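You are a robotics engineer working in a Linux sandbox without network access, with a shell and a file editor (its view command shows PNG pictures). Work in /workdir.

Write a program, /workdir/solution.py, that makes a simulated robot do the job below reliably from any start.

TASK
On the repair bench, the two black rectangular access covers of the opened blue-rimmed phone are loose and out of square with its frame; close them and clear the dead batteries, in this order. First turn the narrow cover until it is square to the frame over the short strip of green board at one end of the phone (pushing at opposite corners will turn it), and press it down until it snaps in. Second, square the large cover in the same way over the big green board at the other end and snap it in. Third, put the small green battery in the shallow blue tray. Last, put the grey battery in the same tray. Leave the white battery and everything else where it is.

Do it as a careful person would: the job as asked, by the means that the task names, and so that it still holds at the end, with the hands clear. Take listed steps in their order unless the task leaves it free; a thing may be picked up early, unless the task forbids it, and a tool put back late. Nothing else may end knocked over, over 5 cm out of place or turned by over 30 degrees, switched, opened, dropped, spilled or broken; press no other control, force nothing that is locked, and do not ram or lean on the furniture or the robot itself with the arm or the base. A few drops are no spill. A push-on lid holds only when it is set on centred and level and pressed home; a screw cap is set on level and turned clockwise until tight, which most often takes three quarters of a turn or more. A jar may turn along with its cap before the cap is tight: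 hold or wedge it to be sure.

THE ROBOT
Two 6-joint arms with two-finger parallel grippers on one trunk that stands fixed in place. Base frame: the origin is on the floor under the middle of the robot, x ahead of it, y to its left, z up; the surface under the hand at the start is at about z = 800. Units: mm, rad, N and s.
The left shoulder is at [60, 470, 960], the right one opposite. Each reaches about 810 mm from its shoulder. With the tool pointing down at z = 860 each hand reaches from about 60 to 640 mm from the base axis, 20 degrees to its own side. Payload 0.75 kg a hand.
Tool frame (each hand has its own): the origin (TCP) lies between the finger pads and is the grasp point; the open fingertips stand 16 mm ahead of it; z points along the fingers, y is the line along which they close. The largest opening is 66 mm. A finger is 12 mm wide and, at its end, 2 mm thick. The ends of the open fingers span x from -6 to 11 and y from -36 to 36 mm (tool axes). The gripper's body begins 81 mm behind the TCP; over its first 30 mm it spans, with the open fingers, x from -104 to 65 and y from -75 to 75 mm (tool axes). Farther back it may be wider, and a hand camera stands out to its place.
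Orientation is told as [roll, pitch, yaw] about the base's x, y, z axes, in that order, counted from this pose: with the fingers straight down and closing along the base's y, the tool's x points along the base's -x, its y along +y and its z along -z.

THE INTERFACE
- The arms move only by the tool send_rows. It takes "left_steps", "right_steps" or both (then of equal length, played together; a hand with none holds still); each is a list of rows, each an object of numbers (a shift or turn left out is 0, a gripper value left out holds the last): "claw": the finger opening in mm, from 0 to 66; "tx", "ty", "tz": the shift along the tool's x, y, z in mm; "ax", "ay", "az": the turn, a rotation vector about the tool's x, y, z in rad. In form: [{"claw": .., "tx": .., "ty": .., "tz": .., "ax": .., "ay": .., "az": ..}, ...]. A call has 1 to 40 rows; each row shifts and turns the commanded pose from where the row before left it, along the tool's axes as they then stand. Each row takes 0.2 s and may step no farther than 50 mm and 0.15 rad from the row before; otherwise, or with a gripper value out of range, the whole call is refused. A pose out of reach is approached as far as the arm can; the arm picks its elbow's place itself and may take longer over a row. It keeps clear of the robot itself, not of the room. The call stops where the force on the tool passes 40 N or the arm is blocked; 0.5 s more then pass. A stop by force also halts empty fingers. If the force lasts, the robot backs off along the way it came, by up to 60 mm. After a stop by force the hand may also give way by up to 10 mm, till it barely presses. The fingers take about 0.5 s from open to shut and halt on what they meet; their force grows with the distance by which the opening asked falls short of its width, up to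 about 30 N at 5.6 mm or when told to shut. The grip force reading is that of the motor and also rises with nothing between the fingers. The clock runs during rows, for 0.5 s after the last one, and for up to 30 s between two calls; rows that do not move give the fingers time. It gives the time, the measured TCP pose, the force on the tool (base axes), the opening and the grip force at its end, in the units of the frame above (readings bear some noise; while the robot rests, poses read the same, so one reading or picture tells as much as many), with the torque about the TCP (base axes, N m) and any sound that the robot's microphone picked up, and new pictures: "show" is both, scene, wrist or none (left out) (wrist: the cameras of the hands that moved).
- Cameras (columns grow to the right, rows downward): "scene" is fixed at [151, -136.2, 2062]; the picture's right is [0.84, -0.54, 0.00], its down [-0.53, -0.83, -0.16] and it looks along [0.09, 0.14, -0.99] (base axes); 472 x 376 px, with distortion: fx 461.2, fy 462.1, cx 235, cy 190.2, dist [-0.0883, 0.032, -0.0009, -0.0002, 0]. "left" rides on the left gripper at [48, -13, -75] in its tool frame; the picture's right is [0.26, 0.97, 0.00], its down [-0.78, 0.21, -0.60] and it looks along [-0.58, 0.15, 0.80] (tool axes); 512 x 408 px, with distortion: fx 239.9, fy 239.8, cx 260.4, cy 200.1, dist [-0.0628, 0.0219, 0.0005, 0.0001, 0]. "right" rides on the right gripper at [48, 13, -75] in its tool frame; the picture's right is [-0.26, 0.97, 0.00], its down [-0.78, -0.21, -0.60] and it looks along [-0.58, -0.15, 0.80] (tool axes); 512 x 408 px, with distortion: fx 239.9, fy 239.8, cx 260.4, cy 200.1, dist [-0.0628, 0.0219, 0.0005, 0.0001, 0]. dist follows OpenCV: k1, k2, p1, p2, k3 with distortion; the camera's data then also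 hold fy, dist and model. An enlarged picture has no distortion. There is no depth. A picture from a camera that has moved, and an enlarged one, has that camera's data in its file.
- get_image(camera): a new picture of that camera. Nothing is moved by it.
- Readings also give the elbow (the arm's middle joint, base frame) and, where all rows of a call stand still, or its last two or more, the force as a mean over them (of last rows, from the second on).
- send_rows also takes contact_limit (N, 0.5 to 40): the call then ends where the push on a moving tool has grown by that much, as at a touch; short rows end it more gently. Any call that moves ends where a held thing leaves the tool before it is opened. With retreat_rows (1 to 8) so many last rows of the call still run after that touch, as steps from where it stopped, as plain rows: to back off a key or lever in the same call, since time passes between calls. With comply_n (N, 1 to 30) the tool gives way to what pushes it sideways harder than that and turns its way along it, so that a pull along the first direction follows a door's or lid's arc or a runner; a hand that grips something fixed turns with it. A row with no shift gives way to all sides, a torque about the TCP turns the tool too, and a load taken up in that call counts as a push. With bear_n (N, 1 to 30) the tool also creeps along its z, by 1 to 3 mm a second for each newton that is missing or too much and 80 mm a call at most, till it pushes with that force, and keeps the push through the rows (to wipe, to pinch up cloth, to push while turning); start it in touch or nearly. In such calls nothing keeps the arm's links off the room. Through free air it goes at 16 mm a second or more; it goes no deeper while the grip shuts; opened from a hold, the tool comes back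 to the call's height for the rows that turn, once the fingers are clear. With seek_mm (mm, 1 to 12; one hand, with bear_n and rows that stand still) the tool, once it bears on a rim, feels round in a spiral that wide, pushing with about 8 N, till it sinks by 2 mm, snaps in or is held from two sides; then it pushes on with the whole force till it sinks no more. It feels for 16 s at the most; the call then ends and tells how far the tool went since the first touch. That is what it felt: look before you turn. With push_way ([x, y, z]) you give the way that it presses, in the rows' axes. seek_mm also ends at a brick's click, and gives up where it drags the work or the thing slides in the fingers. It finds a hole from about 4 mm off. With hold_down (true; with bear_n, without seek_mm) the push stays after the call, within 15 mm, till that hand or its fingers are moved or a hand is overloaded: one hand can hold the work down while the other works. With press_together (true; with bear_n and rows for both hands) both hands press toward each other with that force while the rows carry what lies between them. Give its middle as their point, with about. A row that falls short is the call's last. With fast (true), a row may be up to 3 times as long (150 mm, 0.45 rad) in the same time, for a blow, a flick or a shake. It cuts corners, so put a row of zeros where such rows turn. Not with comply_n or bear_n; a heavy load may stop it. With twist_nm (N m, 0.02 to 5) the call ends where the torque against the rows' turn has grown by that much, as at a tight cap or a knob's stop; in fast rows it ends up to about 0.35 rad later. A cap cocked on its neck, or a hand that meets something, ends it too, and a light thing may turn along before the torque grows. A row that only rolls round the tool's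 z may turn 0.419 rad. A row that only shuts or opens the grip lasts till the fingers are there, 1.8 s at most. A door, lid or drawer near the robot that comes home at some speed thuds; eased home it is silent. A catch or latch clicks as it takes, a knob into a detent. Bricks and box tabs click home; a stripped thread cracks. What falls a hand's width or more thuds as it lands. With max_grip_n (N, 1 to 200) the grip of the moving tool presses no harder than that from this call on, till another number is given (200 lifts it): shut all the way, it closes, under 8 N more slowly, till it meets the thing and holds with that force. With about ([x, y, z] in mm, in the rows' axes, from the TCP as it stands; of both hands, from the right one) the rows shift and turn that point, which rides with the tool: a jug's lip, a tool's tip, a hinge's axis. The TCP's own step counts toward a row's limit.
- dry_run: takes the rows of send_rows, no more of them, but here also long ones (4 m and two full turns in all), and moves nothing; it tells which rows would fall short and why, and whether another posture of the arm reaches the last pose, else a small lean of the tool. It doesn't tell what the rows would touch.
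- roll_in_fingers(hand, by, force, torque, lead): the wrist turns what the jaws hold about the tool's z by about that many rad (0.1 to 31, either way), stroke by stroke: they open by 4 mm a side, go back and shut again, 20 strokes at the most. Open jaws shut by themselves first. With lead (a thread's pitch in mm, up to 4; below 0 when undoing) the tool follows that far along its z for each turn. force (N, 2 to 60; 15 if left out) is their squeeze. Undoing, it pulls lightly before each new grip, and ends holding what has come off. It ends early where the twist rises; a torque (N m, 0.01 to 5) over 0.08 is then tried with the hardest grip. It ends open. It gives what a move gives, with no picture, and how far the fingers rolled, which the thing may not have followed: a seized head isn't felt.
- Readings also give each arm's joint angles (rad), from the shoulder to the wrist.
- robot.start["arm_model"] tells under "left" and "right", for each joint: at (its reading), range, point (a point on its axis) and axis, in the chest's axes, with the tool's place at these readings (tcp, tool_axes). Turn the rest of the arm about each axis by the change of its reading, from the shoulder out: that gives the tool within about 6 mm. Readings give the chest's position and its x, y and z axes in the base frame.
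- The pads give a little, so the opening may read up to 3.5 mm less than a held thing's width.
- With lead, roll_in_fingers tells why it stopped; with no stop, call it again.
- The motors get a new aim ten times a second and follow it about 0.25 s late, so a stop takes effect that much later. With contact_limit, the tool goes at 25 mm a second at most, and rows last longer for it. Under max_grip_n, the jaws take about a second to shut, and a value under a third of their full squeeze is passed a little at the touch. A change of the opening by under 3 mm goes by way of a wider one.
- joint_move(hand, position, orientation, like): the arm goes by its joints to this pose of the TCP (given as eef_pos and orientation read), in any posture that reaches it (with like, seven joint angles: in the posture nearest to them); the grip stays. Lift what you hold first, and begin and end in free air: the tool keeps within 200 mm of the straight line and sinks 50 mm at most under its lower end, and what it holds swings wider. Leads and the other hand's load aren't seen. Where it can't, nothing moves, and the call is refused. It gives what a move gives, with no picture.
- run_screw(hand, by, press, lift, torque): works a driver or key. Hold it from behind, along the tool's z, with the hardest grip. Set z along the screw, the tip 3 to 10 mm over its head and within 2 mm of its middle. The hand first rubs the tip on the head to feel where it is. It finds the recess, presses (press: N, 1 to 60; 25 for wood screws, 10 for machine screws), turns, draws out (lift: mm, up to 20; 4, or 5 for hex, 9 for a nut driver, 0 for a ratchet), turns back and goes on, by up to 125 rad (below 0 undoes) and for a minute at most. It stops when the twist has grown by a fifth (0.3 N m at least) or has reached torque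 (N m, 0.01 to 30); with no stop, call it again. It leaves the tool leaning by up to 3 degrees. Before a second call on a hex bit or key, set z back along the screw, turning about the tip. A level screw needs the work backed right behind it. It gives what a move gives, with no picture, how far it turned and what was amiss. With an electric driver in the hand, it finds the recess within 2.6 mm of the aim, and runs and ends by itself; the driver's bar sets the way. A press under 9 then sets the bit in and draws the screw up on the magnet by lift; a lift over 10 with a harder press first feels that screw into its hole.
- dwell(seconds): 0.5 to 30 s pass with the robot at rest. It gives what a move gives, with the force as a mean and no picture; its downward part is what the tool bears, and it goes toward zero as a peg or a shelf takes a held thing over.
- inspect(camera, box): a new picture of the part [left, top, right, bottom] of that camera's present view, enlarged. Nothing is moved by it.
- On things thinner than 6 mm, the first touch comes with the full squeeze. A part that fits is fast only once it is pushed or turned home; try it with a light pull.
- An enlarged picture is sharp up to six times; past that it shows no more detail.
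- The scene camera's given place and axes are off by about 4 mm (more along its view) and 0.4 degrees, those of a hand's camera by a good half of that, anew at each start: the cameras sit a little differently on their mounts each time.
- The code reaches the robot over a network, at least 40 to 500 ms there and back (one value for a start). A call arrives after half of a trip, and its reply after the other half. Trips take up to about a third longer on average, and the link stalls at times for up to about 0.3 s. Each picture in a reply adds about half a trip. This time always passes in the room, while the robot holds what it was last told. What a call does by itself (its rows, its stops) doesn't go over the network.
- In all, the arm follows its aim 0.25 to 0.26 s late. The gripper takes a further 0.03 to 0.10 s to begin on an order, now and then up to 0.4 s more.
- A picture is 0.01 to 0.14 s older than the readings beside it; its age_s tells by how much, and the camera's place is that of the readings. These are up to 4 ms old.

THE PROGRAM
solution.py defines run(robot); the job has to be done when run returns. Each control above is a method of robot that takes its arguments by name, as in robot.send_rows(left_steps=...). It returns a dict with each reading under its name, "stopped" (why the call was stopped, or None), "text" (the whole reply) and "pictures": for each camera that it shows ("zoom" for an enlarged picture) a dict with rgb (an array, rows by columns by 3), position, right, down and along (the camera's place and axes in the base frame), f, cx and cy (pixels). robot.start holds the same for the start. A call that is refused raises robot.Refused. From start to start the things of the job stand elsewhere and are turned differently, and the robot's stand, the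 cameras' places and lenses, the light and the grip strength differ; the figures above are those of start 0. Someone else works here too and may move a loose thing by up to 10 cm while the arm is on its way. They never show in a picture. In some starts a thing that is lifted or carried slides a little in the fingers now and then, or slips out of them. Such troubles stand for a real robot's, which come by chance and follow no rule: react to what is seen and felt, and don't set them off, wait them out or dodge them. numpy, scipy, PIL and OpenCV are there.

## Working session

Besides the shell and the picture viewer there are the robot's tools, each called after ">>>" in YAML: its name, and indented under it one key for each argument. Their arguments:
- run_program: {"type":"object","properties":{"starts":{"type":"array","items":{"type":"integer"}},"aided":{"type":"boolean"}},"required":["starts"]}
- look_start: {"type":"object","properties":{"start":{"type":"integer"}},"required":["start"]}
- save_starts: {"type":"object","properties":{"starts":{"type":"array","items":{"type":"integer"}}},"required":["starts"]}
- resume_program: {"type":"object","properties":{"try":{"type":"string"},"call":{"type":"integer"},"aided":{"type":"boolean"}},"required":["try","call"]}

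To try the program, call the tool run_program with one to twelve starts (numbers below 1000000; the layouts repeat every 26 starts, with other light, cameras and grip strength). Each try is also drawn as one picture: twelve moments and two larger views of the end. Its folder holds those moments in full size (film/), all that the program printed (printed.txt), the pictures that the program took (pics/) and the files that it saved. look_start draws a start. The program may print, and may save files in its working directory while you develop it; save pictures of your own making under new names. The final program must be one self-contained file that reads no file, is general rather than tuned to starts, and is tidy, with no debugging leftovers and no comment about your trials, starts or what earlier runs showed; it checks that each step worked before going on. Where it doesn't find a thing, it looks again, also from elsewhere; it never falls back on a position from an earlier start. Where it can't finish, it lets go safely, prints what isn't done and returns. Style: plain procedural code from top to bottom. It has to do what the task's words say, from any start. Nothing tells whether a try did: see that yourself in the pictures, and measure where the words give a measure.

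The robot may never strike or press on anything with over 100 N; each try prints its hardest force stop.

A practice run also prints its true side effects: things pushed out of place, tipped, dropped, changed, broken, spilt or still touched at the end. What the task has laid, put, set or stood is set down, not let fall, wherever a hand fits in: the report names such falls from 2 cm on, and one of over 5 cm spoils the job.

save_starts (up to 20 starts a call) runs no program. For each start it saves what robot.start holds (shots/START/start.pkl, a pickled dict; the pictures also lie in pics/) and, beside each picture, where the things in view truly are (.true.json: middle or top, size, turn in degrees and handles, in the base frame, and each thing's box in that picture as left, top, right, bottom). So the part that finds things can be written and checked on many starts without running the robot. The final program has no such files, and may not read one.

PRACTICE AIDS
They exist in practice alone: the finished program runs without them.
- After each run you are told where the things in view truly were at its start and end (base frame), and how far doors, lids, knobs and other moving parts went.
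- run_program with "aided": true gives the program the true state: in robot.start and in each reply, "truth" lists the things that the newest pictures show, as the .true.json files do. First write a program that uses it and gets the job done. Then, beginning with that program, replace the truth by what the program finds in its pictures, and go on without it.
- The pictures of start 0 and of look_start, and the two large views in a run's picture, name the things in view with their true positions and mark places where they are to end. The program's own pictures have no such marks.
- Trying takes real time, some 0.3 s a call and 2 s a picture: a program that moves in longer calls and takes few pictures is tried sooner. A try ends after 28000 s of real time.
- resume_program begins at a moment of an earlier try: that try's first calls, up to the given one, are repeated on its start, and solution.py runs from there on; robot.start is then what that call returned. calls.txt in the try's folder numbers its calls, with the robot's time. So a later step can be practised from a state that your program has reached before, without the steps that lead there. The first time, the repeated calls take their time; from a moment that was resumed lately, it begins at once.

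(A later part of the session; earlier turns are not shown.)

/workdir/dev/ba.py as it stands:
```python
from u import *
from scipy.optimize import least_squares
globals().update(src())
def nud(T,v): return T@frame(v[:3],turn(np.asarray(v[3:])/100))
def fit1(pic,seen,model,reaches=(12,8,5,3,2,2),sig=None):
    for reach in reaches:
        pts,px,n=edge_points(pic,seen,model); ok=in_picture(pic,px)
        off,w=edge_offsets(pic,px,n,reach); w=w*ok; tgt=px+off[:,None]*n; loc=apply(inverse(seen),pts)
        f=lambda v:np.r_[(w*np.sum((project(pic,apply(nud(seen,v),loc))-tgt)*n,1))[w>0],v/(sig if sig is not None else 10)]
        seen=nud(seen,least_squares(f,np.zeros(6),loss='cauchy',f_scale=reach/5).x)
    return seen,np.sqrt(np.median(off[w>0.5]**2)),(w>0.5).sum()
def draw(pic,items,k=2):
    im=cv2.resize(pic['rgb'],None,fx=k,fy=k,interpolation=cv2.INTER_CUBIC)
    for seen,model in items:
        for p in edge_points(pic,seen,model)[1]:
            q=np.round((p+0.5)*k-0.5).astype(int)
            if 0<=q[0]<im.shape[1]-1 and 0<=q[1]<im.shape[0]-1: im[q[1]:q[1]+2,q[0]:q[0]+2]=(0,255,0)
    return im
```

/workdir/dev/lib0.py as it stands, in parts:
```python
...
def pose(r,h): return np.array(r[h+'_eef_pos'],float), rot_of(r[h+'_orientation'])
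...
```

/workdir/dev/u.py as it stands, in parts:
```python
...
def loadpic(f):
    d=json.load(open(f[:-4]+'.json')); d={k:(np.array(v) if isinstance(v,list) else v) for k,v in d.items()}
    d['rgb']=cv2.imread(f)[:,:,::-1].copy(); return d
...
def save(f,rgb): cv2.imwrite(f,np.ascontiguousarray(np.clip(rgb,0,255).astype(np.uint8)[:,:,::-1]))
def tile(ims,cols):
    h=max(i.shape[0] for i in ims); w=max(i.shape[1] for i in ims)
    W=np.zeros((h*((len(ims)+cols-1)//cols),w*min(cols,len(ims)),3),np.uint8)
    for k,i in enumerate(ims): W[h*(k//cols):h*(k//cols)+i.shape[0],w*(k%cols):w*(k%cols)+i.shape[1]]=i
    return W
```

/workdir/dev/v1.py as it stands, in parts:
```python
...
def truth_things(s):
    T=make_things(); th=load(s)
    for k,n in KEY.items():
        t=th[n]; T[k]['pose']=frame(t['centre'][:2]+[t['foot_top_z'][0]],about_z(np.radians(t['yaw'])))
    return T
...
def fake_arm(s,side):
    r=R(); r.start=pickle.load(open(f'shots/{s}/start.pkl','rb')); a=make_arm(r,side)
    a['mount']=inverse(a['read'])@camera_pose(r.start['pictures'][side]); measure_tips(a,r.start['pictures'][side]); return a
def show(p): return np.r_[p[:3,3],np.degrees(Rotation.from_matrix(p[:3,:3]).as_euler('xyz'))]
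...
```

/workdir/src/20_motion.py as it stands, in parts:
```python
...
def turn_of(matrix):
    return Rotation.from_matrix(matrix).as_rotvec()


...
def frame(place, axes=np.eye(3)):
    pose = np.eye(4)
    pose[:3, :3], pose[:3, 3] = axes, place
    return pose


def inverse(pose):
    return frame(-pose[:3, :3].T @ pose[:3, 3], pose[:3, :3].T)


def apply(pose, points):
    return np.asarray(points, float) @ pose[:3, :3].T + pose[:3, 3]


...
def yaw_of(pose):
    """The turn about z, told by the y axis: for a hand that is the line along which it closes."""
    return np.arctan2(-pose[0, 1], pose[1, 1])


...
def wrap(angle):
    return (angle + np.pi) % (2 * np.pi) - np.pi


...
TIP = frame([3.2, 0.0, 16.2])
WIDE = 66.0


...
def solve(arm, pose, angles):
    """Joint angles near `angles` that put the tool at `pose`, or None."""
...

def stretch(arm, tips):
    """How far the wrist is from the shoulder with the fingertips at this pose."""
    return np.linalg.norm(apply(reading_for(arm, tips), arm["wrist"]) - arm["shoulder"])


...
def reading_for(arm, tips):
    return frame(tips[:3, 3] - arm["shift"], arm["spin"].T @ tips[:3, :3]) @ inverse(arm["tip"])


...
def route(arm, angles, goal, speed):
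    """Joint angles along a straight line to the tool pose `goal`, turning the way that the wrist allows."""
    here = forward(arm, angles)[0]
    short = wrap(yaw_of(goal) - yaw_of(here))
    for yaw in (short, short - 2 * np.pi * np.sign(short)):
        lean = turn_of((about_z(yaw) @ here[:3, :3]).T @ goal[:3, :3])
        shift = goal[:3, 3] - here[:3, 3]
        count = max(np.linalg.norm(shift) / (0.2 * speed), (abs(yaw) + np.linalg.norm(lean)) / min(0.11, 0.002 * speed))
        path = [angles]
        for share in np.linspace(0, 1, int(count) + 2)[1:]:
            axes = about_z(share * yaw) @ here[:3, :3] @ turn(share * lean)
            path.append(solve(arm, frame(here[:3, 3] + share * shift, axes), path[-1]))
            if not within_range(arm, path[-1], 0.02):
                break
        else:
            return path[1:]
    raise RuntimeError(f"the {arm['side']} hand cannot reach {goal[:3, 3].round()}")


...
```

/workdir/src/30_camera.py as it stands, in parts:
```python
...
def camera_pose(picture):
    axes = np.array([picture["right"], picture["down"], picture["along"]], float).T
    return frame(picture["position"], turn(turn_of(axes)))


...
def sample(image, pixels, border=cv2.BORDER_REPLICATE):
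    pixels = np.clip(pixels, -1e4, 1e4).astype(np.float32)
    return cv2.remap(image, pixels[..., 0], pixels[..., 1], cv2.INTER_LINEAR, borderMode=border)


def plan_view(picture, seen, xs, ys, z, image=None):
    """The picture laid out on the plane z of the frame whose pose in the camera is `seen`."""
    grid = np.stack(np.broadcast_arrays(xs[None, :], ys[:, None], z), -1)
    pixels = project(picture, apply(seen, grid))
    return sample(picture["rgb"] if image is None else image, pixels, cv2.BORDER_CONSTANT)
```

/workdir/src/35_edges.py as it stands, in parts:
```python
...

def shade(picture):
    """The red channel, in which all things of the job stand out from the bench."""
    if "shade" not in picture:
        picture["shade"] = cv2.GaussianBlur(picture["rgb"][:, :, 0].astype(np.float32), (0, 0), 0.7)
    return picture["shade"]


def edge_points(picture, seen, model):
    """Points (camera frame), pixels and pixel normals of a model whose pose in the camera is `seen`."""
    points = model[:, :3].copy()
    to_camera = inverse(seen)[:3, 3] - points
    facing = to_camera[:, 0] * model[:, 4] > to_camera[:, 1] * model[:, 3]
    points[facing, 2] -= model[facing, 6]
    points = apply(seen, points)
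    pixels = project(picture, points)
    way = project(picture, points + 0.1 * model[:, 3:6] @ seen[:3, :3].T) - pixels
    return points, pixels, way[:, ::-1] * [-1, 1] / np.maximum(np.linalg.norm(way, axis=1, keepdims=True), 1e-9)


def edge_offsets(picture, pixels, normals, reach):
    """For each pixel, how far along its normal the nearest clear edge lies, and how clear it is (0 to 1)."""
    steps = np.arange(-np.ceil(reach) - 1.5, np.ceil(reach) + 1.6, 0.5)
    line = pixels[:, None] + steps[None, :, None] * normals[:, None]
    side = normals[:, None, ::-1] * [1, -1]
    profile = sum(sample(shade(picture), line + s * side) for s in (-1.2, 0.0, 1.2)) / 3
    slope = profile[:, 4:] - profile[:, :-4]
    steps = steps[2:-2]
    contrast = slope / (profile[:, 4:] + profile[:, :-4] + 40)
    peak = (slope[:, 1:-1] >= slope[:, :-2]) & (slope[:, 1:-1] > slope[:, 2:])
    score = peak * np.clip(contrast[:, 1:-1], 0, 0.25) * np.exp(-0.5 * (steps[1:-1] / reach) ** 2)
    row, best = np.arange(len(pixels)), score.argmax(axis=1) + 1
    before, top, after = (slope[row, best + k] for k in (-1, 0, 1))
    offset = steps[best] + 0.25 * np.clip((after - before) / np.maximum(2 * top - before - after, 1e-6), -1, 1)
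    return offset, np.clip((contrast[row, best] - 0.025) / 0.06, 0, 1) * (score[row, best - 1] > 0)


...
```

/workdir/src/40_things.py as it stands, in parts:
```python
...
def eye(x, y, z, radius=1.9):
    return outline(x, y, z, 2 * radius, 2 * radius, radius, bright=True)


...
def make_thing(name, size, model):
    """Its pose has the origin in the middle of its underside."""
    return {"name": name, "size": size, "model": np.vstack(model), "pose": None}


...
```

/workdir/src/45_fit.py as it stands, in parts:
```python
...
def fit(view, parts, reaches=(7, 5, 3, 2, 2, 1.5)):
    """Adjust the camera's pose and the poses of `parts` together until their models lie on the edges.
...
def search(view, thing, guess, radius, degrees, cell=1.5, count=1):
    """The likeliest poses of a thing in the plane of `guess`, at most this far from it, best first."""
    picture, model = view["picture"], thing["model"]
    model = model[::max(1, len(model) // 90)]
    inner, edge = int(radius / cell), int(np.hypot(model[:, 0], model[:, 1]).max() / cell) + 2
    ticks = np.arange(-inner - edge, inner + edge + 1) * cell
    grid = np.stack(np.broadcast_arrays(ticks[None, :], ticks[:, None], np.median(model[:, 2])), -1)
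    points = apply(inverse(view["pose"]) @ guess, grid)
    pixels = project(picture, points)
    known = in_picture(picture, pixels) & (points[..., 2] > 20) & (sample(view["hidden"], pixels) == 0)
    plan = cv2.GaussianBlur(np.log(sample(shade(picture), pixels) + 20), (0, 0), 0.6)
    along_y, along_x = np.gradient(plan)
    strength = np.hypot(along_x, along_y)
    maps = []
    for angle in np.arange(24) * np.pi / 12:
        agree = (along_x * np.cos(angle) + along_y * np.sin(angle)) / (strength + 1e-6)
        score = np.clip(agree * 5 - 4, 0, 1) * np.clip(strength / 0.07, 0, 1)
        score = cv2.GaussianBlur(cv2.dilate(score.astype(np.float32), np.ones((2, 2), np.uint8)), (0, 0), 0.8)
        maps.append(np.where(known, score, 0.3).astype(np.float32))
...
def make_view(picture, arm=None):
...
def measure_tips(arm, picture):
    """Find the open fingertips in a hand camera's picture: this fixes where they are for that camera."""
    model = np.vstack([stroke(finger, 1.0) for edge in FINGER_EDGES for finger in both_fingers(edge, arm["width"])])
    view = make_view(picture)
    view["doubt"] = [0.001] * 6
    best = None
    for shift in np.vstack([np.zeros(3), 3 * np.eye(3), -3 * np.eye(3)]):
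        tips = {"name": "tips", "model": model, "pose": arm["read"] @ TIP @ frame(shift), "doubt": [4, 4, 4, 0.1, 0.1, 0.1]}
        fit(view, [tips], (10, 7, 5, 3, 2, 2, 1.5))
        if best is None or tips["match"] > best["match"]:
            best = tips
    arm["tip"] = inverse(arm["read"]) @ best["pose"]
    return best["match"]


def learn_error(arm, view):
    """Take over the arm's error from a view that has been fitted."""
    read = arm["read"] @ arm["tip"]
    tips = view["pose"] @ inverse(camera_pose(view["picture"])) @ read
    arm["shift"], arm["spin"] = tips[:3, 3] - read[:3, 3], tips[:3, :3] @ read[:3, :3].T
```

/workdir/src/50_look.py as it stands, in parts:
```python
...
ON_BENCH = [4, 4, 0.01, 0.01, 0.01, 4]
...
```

View /workdir/dev/m.png

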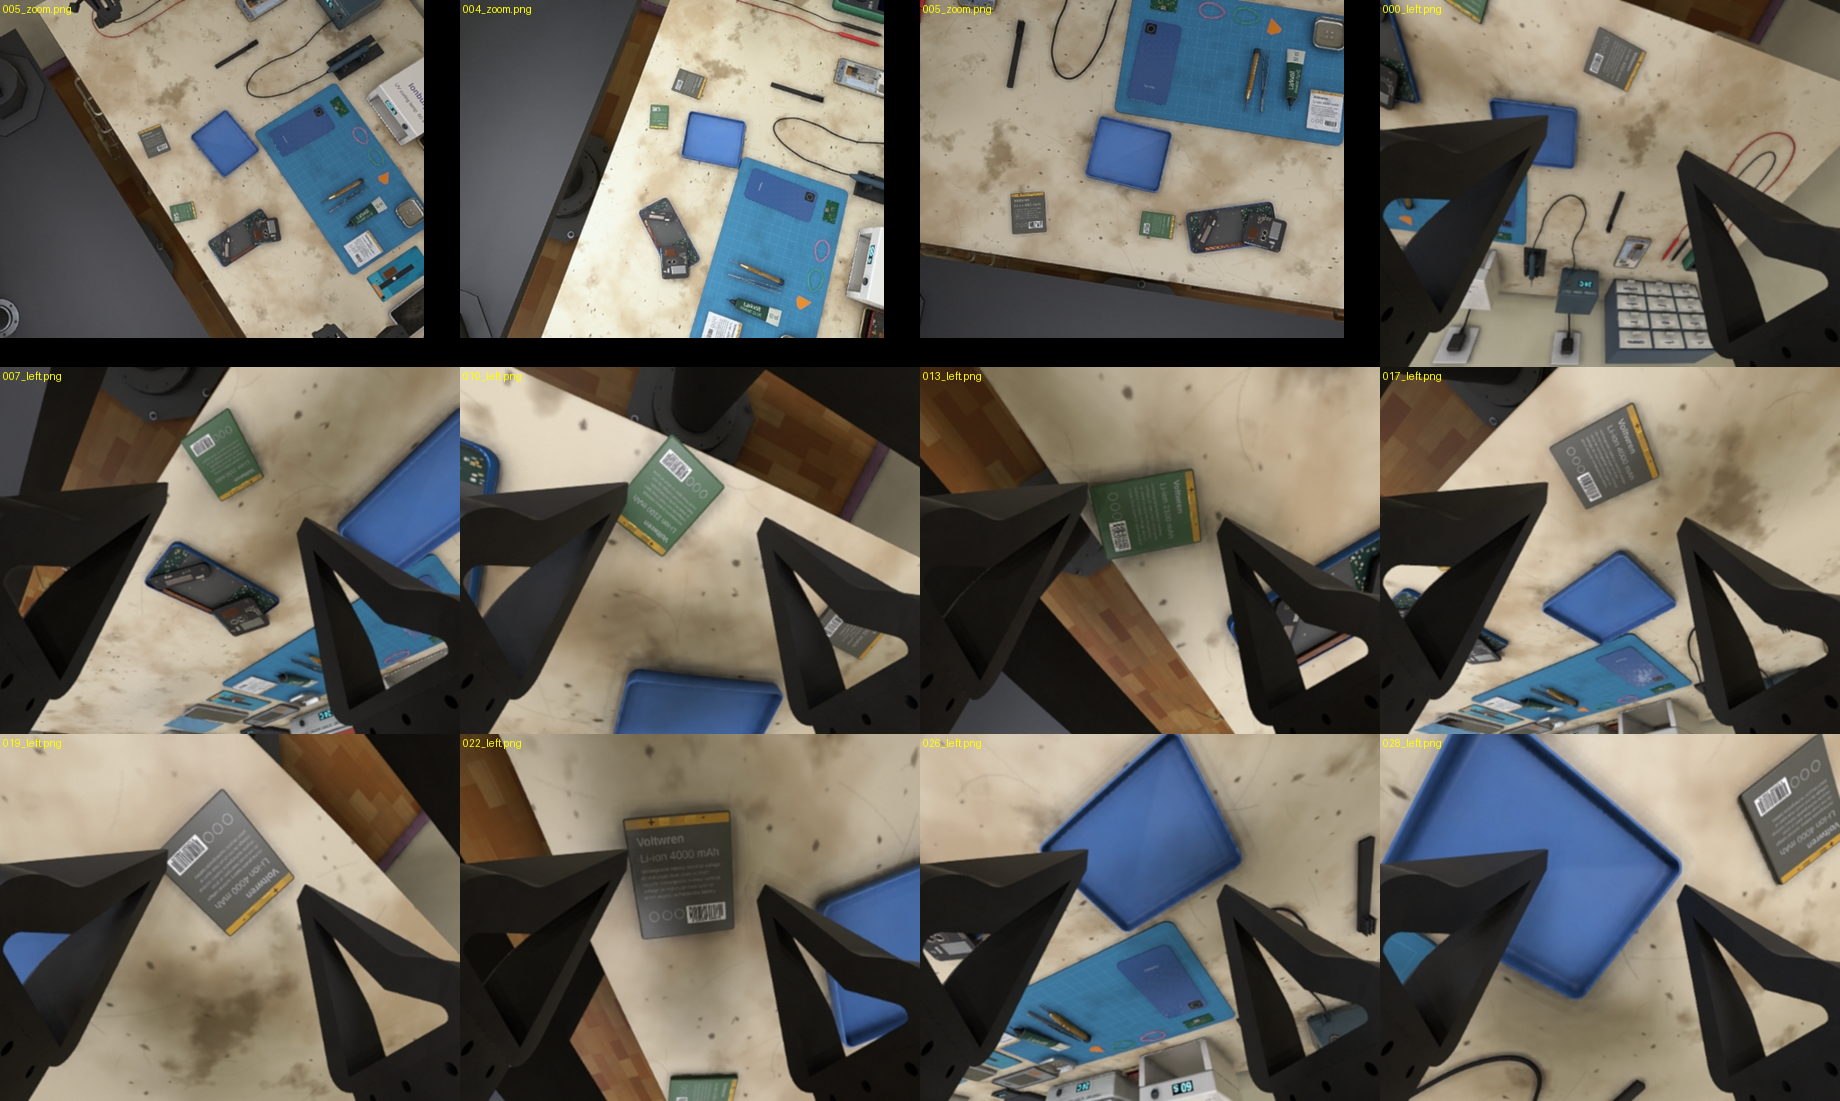

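```bash
cd /workdir; python3 - <<'E'
s=open('src/20_motion.py').read()
s=s.replace('''def stretch(arm, tips):
    """How far the wrist is from the shoulder with the fingertips at this pose."""
    return np.linalg.norm(apply(reading_for(arm, tips), arm["wrist"]) - arm["shoulder"])
''','''def stretch(arm, pose):
    """How far the wrist is from the shoulder with the tool at this pose."""
    return np.linalg.norm(apply(pose, arm["wrist"]) - arm["shoulder"])


def drawn_in(arm, pose, limit):
    """The tool pose moved level toward the shoulder, as far as it takes to keep the stretch under `limit`."""
    way = apply(pose, arm["wrist"]) - arm["shoulder"]
    excess = max(0.0, 1 - np.sqrt(limit ** 2 - way[2] ** 2) / np.hypot(way[0], way[1]))
    return frame(pose[:3, 3] - excess * way * [1, 1, 0], pose[:3, :3])
''')
s=s.replace('''    short = wrap(yaw_of(goal) - yaw_of(here))
''','''    short = wrap(yaw_of(goal) - yaw_of(here))
    limit = max(LONG_REACH, stretch(arm, here), stretch(arm, goal)) + 0.01
''')
s=s.replace('''            path.append(solve(arm, frame(here[:3, 3] + share * shift, axes), path[-1]))
''','''            path.append(solve(arm, drawn_in(arm, frame(here[:3, 3] + share * shift, axes), limit), path[-1]))
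''')
s=s.replace("WIDE = 66.0\n","WIDE = 66.0  # the largest opening\nEASY_REACH, LONG_REACH = 570.0, 592.0  # from the shoulder to the wrist\n")
open('src/20_motion.py','w').write(s)
s=open('src/35_edges.py').read()
a=s.index('def shade'); b=s.index('def edge_points')
s=s[:a]+'''def shade(picture, thing):
    """The colour channel in which this thing stands out from what it lies on."""
    return cv2.GaussianBlur(picture["rgb"][:, :, thing["channel"]].astype(np.float32), (0, 0), 0.7)


'''+s[b:]
s=s.replace("def edge_offsets(picture, pixels","def edge_offsets(image, pixels").replace("sample(shade(picture), line","sample(image, line")
open('src/35_edges.py','w').write(s)
s=open('src/45_fit.py').read()
s=s.replace("edge_offsets(picture, pixels","edge_offsets(shade(picture, part), pixels").replace("sample(shade(picture), pixels)","sample(shade(picture, thing), pixels)").replace('{"name": "tips",','{"name": "tips", "channel": 0,')
open('src/45_fit.py','w').write(s)
s=open('src/40_things.py').read()
s=s.replace('''"model": np.vstack(model), "pose": None}''','''"model": np.vstack(model), "pose": None, "channel": 2 if "battery" in name else 0}''')
open('src/40_things.py','w').write(s)
E
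sed -i "s/a\['mount'\]=inverse(a\['read'\])@camera_pose(r.start\['pictures'\]\[side\]); measure_tips/a['mount']=inverse(a['read'])@camera_pose(r.start['pictures'][side]); measure_tips/" dev/v1.py
cat > dev/v4.py <<'E'
from v1 import *
ims={'green':[],'grey':[],'tray':[]}; D=[]
for s in (0,2,16):
    a=fake_arm(s,'left')
    for k,f in zip(['green']*3+['grey']*3+['tray']*2,sorted(glob.glob(f'runs/018_start{s}/pics/*left.png'))[1:]):
        p=loadpic(f); T=truth_things(s); t=T[k]; a['read']=camera_pose(p)@inverse(a['mount']); a['shift']=np.zeros(3); a['spin']=np.eye(3)
        v=make_view(p,a); t['pose']=search(v,t,t['pose'],15,8)[0]; t['doubt']=ON_BENCH; fit(v,[t]); learn_error(a,v)
        print(s,k,round(t['match'],2),round(t['shown'],2),a['shift'][2].round(1),np.degrees(turn_of(a['spin']))[:2].round(1))
        D.append((k,v,t['pose']))
        st=0.2 if k!='tray' else 0.35; L,W,H=t['size']
        X=np.arange(-L/2-5,L/2+5,st); Y=np.arange(W/2+5,-W/2-5,-st)
        im=plan_view(p,inverse(v['pose'])@t['pose'],X,Y,t['model'][0,2])
        for x in range(-60,61,10):
            c=int((x-X[0])/st)
            if 0<=c<im.shape[1]: im[:8,c]=(255,0,0); cv2.putText(im,str(x),(c,18),0,0.3,(255,0,0))
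        for y in range(-70,71,10):
            r=int((Y[0]-y)/st)
            if 0<=r<im.shape[0]: im[r,:8]=(255,0,0); cv2.putText(im,str(y),(8,r+3),0,0.3,(255,0,0))
        ims[k].append(im)
pickle.dump(D,open('dev/D.pkl','wb'))
save('dev/m.png',tile([ims['green'][i] for i in (1,4,7)]+[ims['grey'][i] for i in (1,4,7)]+[ims['tray'][i] for i in (1,3,5)],5))
E
python3 dev/v4.py
```

```text
0 green 0.95 1.0 1.7 [ 0.1 -0.5]
0 green 0.93 0.83 -0.5 [ 0.3 -0.2]
0 green 0.86 0.96 5.0 [ 0.2 -0.5]
0 grey 1.0 1.0 2.4 [ 0.9 -0.9]
0 grey 1.0 0.91 1.3 [ 1.3 -0. ]
0 grey 1.0 0.96 5.9 [ 1.6 -1. ]
0 tray 0.86 0.88 4.4 [ 2.3 -1.2]
0 tray 0.83 0.69 -1.7 [ 2.2 -1.7]
2 green 1.0 1.0 -6.5 [ 1.  -0.1]
2 green 1.0 0.9 -7.0 [0.9 0.4]
2 green 0.91 0.92 -4.0 [ 0.8 -0.2]
2 grey 0.97 1.0 -6.8 [0.8 0.1]
2 grey 0.99 0.87 -5.9 [1.2 1.2]
2 grey 0.95 0.9 -3.3 [ 1.5 -0.5]
2 tray 0.81 0.76 -4.4 [ 1.5 -0.2]
2 tray 0.73 0.64 -6.4 [0.6 0.8]
16 green 1.0 1.0 -2.9 [ 0.4 -0.1]
16 green 1.0 0.96 -2.5 [ 0.5 -0. ]
16 green 0.82 0.95 -1.6 [ 0.6 -0. ]
16 grey 1.0 1.0 -0.6 [ 0.1 -0.1]
16 grey 1.0 0.97 0.2 [ 0.5 -0.1]
16 grey 1.0 0.85 0.7 [ 0.5 -0.3]
16 tray 0.97 0.78 1.7 [ 1.3 -0.3]
16 tray 0.97 0.67 -1.6 [ 0.9 -0.4]
```

View /workdir/dev/m.png

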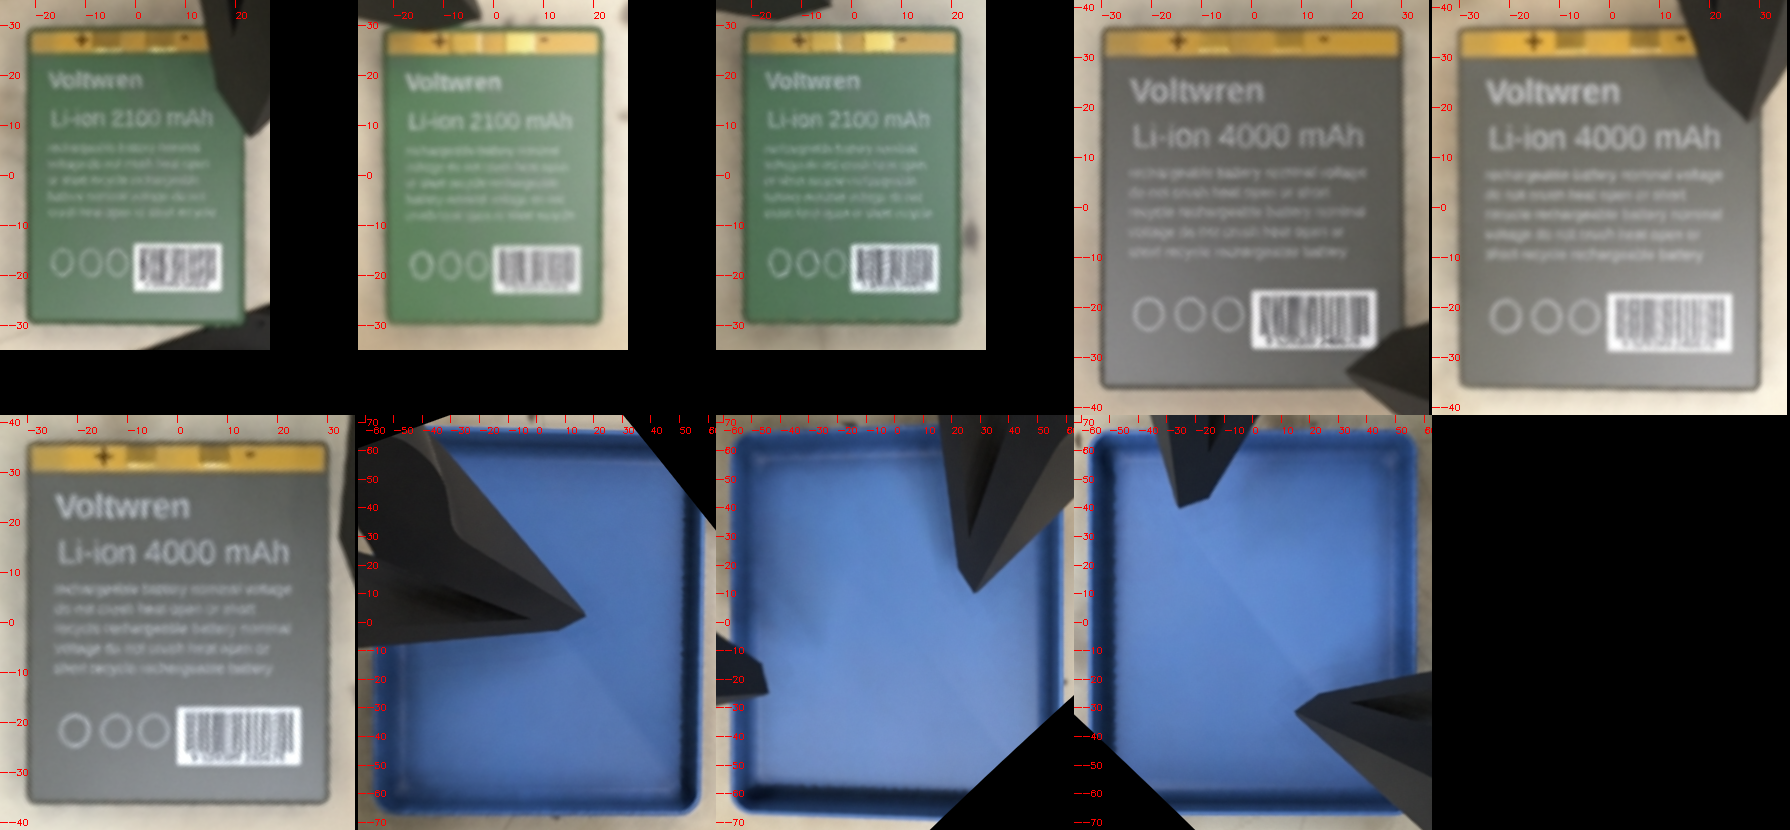

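```bash
cd /workdir && ls -la src dev runs | head -100 && cat src/10_head.py src/20_motion.py
```

```text
dev:
total 27276
drwxr-xr-x 2 agent agent     4096 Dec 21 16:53 .
drwxr-xr-x 9 agent agent     4096 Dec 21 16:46 ..
-rw-r--r-- 1 agent agent 20077211 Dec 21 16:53 D.pkl
-rw-r--r-- 1 agent agent     1562 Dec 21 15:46 S0.pkl
-rw-r--r-- 1 agent agent      813 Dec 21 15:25 a1.py
-rw-r--r-- 1 agent agent      836 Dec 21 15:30 a2.py
-rw-r--r-- 1 agent agent     1016 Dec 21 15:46 ba.py
-rw-r--r-- 1 agent agent     1513 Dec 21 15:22 e1.py
-rw-r--r-- 1 agent agent     1130 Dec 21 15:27 e2.py
-rw-r--r-- 1 agent agent     1552 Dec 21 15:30 e3.py
-rw-r--r-- 1 agent agent     1040 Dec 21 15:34 e4.py
-rw-r--r-- 1 agent agent     1393 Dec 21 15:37 e5.py
-rw-r--r-- 1 agent agent     1913 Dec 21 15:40 e6.py
-rw-r--r-- 1 agent agent      693 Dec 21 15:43 e7.py
-rw-r--r-- 1 agent agent      246 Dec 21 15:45 f1.py
-rw-r--r-- 1 agent agent     1339 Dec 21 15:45 f2.py
-rw-r--r-- 1 agent agent     2402 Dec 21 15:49 f3.py
-rw-r--r-- 1 agent agent     2784 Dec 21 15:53 f4.py
-rw-r--r-- 1 agent agent      350 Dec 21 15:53 g.pkl
-rw-r--r-- 1 agent agent     1407 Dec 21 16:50 h.py
-rw-r--r-- 1 agent agent     1130 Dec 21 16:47 k1.py
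-rwxr-xr-x 1 agent agent      117 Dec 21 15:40 last
-rw-r--r-- 1 agent agent  1027639 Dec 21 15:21 left0.png
-rw-r--r-- 1 agent agent     1710 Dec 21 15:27 lib0.py
-rw-r--r-- 1 agent agent     1121 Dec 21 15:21 list.py
-rw-r--r-- 1 agent agent  1274556 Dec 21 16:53 m.png
-rw-r--r-- 1 agent agent  3113364 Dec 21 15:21 m2.png
-rwxr-xr-x 1 agent agent       99 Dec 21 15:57 mk
-rw-r--r-- 1 agent agent      636 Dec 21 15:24 mont.py
-rw-r--r-- 1 agent agent      523 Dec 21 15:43 o1.py
-rw-r--r-- 1 agent agent     1256 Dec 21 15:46 o2.py
-rw-r--r-- 1 agent agent     5069 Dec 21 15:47 o3.py
-rw-r--r-- 1 agent agent     1196 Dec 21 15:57 p1.py
-rw-r--r-- 1 agent agent     1411 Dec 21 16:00 p2.py
-rw-r--r-- 1 agent agent     2273 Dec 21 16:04 p3.py
-rw-r--r-- 1 agent agent     1607 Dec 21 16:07 p4.py
-rw-r--r-- 1 agent agent     1644 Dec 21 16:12 p5.py
-rw-r--r-- 1 agent agent     1786 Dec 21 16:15 p6.py
-rw-r--r-- 1 agent agent     1304 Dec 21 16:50 p7.py
-rw-r--r-- 1 agent agent     1280 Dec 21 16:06 r1.py
-rw-r--r-- 1 agent agent  1232977 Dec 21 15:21 right0.png
-rw-r--r-- 1 agent agent  1013029 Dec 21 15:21 scene0.png
-rw-r--r-- 1 agent agent      490 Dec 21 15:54 t1.py
-rw-r--r-- 1 agent agent      923 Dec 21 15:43 u.py
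-rw-r--r-- 1 agent agent     1404 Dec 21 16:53 v1.py
-rw-r--r-- 1 agent agent     1127 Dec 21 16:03 v2.py
-rw-r--r-- 1 agent agent     1082 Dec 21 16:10 v3.py
-rw-r--r-- 1 agent agent     1354 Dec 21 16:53 v4.py

runs:
total 92
drwxr-xr-x 23 agent agent 4096 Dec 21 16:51 .
drwxr-xr-x  9 agent agent 4096 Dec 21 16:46 ..
drwxr-xr-x  2 agent agent 4096 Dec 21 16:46 003_start0
drwxr-xr-x  2 agent agent 4096 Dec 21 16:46 005_start0
drwxr-xr-x  2 agent agent 4096 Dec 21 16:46 005_start1
drwxr-xr-x  2 agent agent 4096 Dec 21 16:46 006_start0
drwxr-xr-x  2 agent agent 4096 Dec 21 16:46 007_start0
drwxr-xr-x  2 agent agent 4096 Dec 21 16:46 008_start0
drwxr-xr-x  2 agent agent 4096 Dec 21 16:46 009_start0
drwxr-xr-x  2 agent agent 4096 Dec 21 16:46 009_start8
drwxr-xr-x  2 agent agent 4096 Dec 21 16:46 010_start1
drwxr-xr-x  2 agent agent 4096 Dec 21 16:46 010_start3
drwxr-xr-x  2 agent agent 4096 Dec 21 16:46 011_start0
drwxr-xr-x  2 agent agent 4096 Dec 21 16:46 012_start0
drwxr-xr-x  2 agent agent 4096 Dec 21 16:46 013_start0
drwxr-xr-x  2 agent agent 4096 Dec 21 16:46 014_start0
drwxr-xr-x  2 agent agent 4096 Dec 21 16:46 015_start0
drwxr-xr-x  2 agent agent 4096 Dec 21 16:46 016_start0
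drwxr-xr-x  2 agent agent 4096 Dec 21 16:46 016_start3
drwxr-xr-x  2 agent agent 4096 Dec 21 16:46 017_start0
drwxr-xr-x  4 agent agent 4096 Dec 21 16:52 018_start0
drwxr-xr-x  4 agent agent 4096 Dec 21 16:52 018_start16
drwxr-xr-x  4 agent agent 4096 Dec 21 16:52 018_start2

src:
total 48
drwxr-xr-x 2 agent agent  4096 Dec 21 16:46 .
drwxr-xr-x 9 agent agent  4096 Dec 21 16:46 ..
-rw-r--r-- 1 agent agent    76 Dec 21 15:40 10_head.py
-rw-r--r-- 1 agent agent 11238 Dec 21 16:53 20_motion.py
-rw-r--r-- 1 agent agent  1437 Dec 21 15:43 30_camera.py
-rw-r--r-- 1 agent agent  3819 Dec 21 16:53 35_edges.py
-rw-r--r-- 1 agent agent  2506 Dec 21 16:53 40_things.py
-rw-r--r-- 1 agent agent  7796 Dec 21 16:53 45_fit.py
-rw-r--r-- 1 agent agent  2608 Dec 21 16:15 50_look.py
import cv2
import numpy as np
from scipy.spatial.transform import Rotation

# ---------------------------------------------------------------- geometry (mm, rad)

DOWN = np.diag([-1.0, 1.0, -1.0])  # tool axes with the fingers straight down


def turn(vector):
    return Rotation.from_rotvec(vector).as_matrix()


def turn_of(matrix):
    return Rotation.from_matrix(matrix).as_rotvec()


def about_z(angle):
    return turn([0.0, 0.0, angle])


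def frame(place, axes=np.eye(3)):
    pose = np.eye(4)
    pose[:3, :3], pose[:3, 3] = axes, place
    return pose


def inverse(pose):
    return frame(-pose[:3, :3].T @ pose[:3, 3], pose[:3, :3].T)


def apply(pose, points):
    return np.asarray(points, float) @ pose[:3, :3].T + pose[:3, 3]


def raised(pose, height):
    return frame(pose[:3, 3] + [0, 0, height], pose[:3, :3])


def at_height(pose, z):
    return raised(pose, z - pose[2, 3])


def yaw_of(pose):
    """The turn about z, told by the y axis: for a hand that is the line along which it closes."""
    return np.arctan2(-pose[0, 1], pose[1, 1])


def tilt_of(pose):
    return np.arccos(min(1.0, abs(pose[2, 2])))


def levelled(pose):
    return frame(pose[:3, 3], about_z(yaw_of(pose)))


def wrap(angle):
    return (angle + np.pi) % (2 * np.pi) - np.pi


def pointing_down(place, yaw, lean=0.0):
    """A pose of the fingertips; they lean about the line along which they close."""
    return frame(place, about_z(yaw) @ DOWN @ turn([0.0, lean, 0.0]))


# ---------------------------------------------------------------- arms

JOINTS = [0, 1, 3, 4, 5, 6]
# How far each joint trails its command while it turns up or down; refined while moving.
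LAG_UP = np.array([2.0, 12.0, 7.0, 2.0, 5.0, 4.0]) / 1000
LAG_DOWN = np.array([-2.0, -28.0, -12.0, -4.0, -3.0, -3.0]) / 1000
STIFFNESS = np.array([43.0, 265.0, 227.0, 10.0, 37.0, 10.0])  # N m / rad
# The fingertips' frame has the tool's axes and lies midway between the two tip edges.
TIP = frame([3.2, 0.0, 16.2])
WIDE = 66.0  # the largest opening
EASY_REACH, LONG_REACH = 570.0, 592.0  # from the shoulder to the wrist


def forward(arm, angles):
    """Tool pose and Jacobian at these six joint angles."""
    pose, axes, points = frame(arm["chest"]), [], []
    for axis, point, spin in zip(arm["axes"], arm["points"], turn(arm["axes"] * (angles - arm["at"])[:, None])):
        axes.append(pose[:3, :3] @ axis)
        points.append(apply(pose, point))
        pose = pose @ frame(point - spin @ point, spin)
    pose = pose @ arm["tool"]
    axes = np.array(axes)
    return pose, np.hstack([np.cross(axes, pose[:3, 3] - points), axes]).T


def tip_slopes(arm, angles):
    """How far the fingertips go in x, y and z as each joint turns."""
    pose, jacobian = forward(arm, angles)
    return jacobian[:3] + np.cross(jacobian[3:].T, pose[:3, :3] @ arm["tip"][:3, 3]).T


def solve(arm, pose, angles):
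    """Joint angles near `angles` that put the tool at `pose`, or None."""
    angles = np.array(angles, float)
    for _ in range(20):
        now, jacobian = forward(arm, angles)
        miss = np.r_[pose[:3, 3] - now[:3, 3], turn_of(pose[:3, :3] @ now[:3, :3].T)]
        step = np.linalg.lstsq(jacobian, miss, rcond=None)[0]
        if np.abs(step).max() < 1e-5:
            return angles
        angles += step * min(1.0, 0.4 / np.abs(step).max())
    return None


def within_range(arm, angles, margin):
    return angles is not None and np.all((angles > arm["range"][:, 0] + margin) & (angles < arm["range"][:, 1] - margin))


def bearing(arm, place):
    """Distance and direction of a place from the shoulder, seen from above."""
    way = place[:2] - arm["shoulder"][:2]
    return np.linalg.norm(way), np.arctan2(way[1], way[0])


def stretch(arm, pose):
    """How far the wrist is from the shoulder with the tool at this pose."""
    return np.linalg.norm(apply(pose, arm["wrist"]) - arm["shoulder"])


def drawn_in(arm, pose, limit):
    """The tool pose moved level toward the shoulder, as far as it takes to keep the stretch under `limit`."""
    way = apply(pose, arm["wrist"]) - arm["shoulder"]
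    excess = max(0.0, 1 - np.sqrt(limit ** 2 - way[2] ** 2) / np.hypot(way[0], way[1]))
    return frame(pose[:3, 3] - excess * way * [1, 1, 0], pose[:3, :3])


def posture(arm, tips):
    """The joint angles for a pose of the fingertips, or None if it is out of range."""
    pose = reading_for(arm, tips)
    home = frame(arm["chest"]) @ arm["tool"]
    swing = bearing(arm, apply(pose, arm["wrist"]))[1] - bearing(arm, home[:3, 3])[1]
    roll = yaw_of(pose) - yaw_of(home) - swing
    rough = [arm["at"][0] + swing * arm["axes"][0, 2], 0.6, 1.4, 0.0, 1.1, arm["at"][5] + roll * arm["axes"][5, 2]]
    angles = solve(arm, pose, rough)
    if angles is None:
        return None
    angles[5] = wrap(angles[5])
    return angles if within_range(arm, angles, 0.15) and angles[4] > 0.3 else None


def take_reading(arm, reply):
    side = arm["side"]
    axes = Rotation.from_euler("xyz", reply[side + "_orientation"]).as_matrix() @ DOWN
    arm["read"] = frame(reply[side + "_eef_pos"], axes)
    rough = np.array(reply[side + "_joint angles"])[JOINTS]
    exact = solve(arm, arm["read"], rough)
    arm["angles"] = rough if exact is None else exact
    arm["width"] = reply[side + "_grip_width"]
    arm["snaps"] += "snap" in str(reply.get("heard"))


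def make_arm(robot, side):
    model, chest = robot.start["arm_model"][side], np.array(robot.start["chest position"])
    axes, points = np.array(model["axis"])[JOINTS], np.array(model["point"])[JOINTS]
    tool = frame(model["tcp"], turn(turn_of(np.array(model["tool_axes"]).T)))
    arm = {
        "robot": robot, "side": side, "chest": chest, "tool": tool, "points": points,
        "axes": axes / np.linalg.norm(axes, axis=1, keepdims=True),
        "at": np.array(model["at"])[JOINTS], "range": np.array(model["range"])[JOINTS],
        "shoulder": chest + points[1], "wrist": apply(inverse(tool), points[4]),
        "lag_up": LAG_UP.copy(), "lag_down": LAG_DOWN.copy(),
        "tip": TIP, "shift": np.zeros(3), "spin": np.eye(3),
        "load": None, "snaps": 0,
    }
    take_reading(arm, robot.start)
    arm["command"], arm["aim"] = arm["read"], arm["angles"]
    return arm


def true_pose(arm):
    """Where the fingertips are, by the readings and the arm's error as last seen."""
    tips = arm["read"] @ arm["tip"]
    return frame(tips[:3, 3] + arm["shift"], arm["spin"] @ tips[:3, :3])


def reading_for(arm, tips):
    return frame(tips[:3, 3] - arm["shift"], arm["spin"].T @ tips[:3, :3]) @ inverse(arm["tip"])


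def send(arm, path, claw=None, **options):
    """Command these joint angles, one row each. False if the arm was stopped on the way."""
    rows = []
    for angles in path:
        step = inverse(arm["command"]) @ forward(arm, angles)[0]
        shift, spin = np.round(step[:3, 3], 1), np.round(turn_of(step[:3, :3]), 3)
        arm["command"], arm["aim"] = arm["command"] @ frame(shift, turn(spin)), angles
        rows.append(dict(zip(("tx", "ty", "tz", "ax", "ay", "az"), map(float, np.r_[shift, spin]))))
        if claw is not None:
            rows[-1]["claw"] = round(float(claw), 1)
    for first in range(0, len(rows), 40):
        reply = arm["robot"].send_rows(**{arm["side"] + "_steps": rows[first:first + 40]}, **options)
        take_reading(arm, reply)
        if reply["stopped"]:
            arm["command"], arm["aim"] = arm["read"], arm["angles"]
            return False
    return True


def set_fingers(arm, width, **options):
    send(arm, [arm["aim"]] * 4, min(width, WIDE), **options)


def route(arm, angles, goal, speed):
    """Joint angles along a straight line to the tool pose `goal`, turning the way that the wrist allows."""
    here = forward(arm, angles)[0]
    short = wrap(yaw_of(goal) - yaw_of(here))
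    limit = max(LONG_REACH, stretch(arm, here), stretch(arm, goal)) + 0.01
    for yaw in (short, short - 2 * np.pi * np.sign(short)):
        lean = turn_of((about_z(yaw) @ here[:3, :3]).T @ goal[:3, :3])
        shift = goal[:3, 3] - here[:3, 3]
        count = max(np.linalg.norm(shift) / (0.2 * speed), (abs(yaw) + np.linalg.norm(lean)) / min(0.11, 0.002 * speed))
        path = [angles]
        for share in np.linspace(0, 1, int(count) + 2)[1:]:
            axes = about_z(share * yaw) @ here[:3, :3] @ turn(share * lean)
            path.append(solve(arm, drawn_in(arm, frame(here[:3, 3] + share * shift, axes), limit), path[-1]))
            if not within_range(arm, path[-1], 0.02):
                break
        else:
            return path[1:]
    raise RuntimeError(f"the {arm['side']} hand cannot reach {goal[:3, 3].round()}")


def move(arm, *goals, speed=40.0, claw=None):
    """Take the fingertips through these poses in straight lines, making up for the joints' friction."""
    angles, lag = arm["angles"], arm["aim"] - arm["angles"]
    path, run = [], np.zeros(6)
    for goal in goals:
        for ahead in route(arm, angles, reading_for(arm, goal), speed):
            run = np.where((ahead - angles) * run > 0, run, 0) + ahead - angles
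            new_lag = np.where(run > 0.001, arm["lag_up"], np.where(run < -0.001, arm["lag_down"], lag))
            if np.abs(new_lag - lag).max() > 0.012:
                path.append(angles + lag + 0.8 * (new_lag - lag))
            angles, lag = ahead, new_lag
            path.append(angles + lag)
    return send(arm, path, claw)


def arrive(arm, goal, sideways, height, tries=6):
    """Come down on `goal` with every joint turning, again and again until the readings are this close.

    The joints stick and slip, so a small correction is no better than a new approach.
    """
    angles = solve(arm, reading_for(arm, goal), arm["angles"])
    if not within_range(arm, angles, 0.05):
        raise RuntimeError(f"the {arm['side']} hand cannot reach {goal[:3, 3].round()}")
    slopes = tip_slopes(arm, angles)
    swing = np.array([0.012, 0.0, 0.008, 0.0, 0.0, 0.025])
    swing[[1, 3, 4]] = np.linalg.solve(slopes[:, [1, 3, 4]], [0, 0, -9.0] - slopes @ swing)
    for _ in range(tries):
        lag = np.where(swing > 0, arm["lag_up"], arm["lag_down"])
        back = angles - swing + np.where(swing < 0, arm["lag_up"], arm["lag_down"])
        path = [arm["aim"] + (back - arm["aim"]) * share for share in (0.5, 1, 1)]
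        if not send(arm, path + [angles + lag - swing * share for share in (1, 0.8, 0.6, 0.4, 0.2, 0)]):
            return
        miss = 0.3 * np.clip(angles - arm["angles"], -0.006, 0.006)
        arm["lag_up"] = np.clip(arm["lag_up"] + np.where(swing > 0, miss, 0), LAG_UP - 0.012, LAG_UP + 0.012)
        arm["lag_down"] = np.clip(arm["lag_down"] + np.where(swing < 0, miss, 0), LAG_DOWN - 0.012, LAG_DOWN + 0.012)
        now = true_pose(arm)
        off = now[:3, 3] - goal[:3, 3]
        if np.hypot(*off[:2]) < sideways and abs(off[2]) < height and abs(wrap(yaw_of(now) - yaw_of(goal))) < sideways / 50:
            return


def bear_down(arm, force):
    """Press straight down with about this force (N) from where the fingertips touch."""
    goal = arm["aim"].copy()
    goal[1:3] = (arm["angles"] + arm["lag_up"])[1:3]
    goal -= force * tip_slopes(arm, arm["angles"])[2] / 1000 / STIFFNESS
    send(arm, [arm["aim"] + (goal - arm["aim"]) * share for share in (0.25, 0.5, 0.75, 1, 1, 1)])
```

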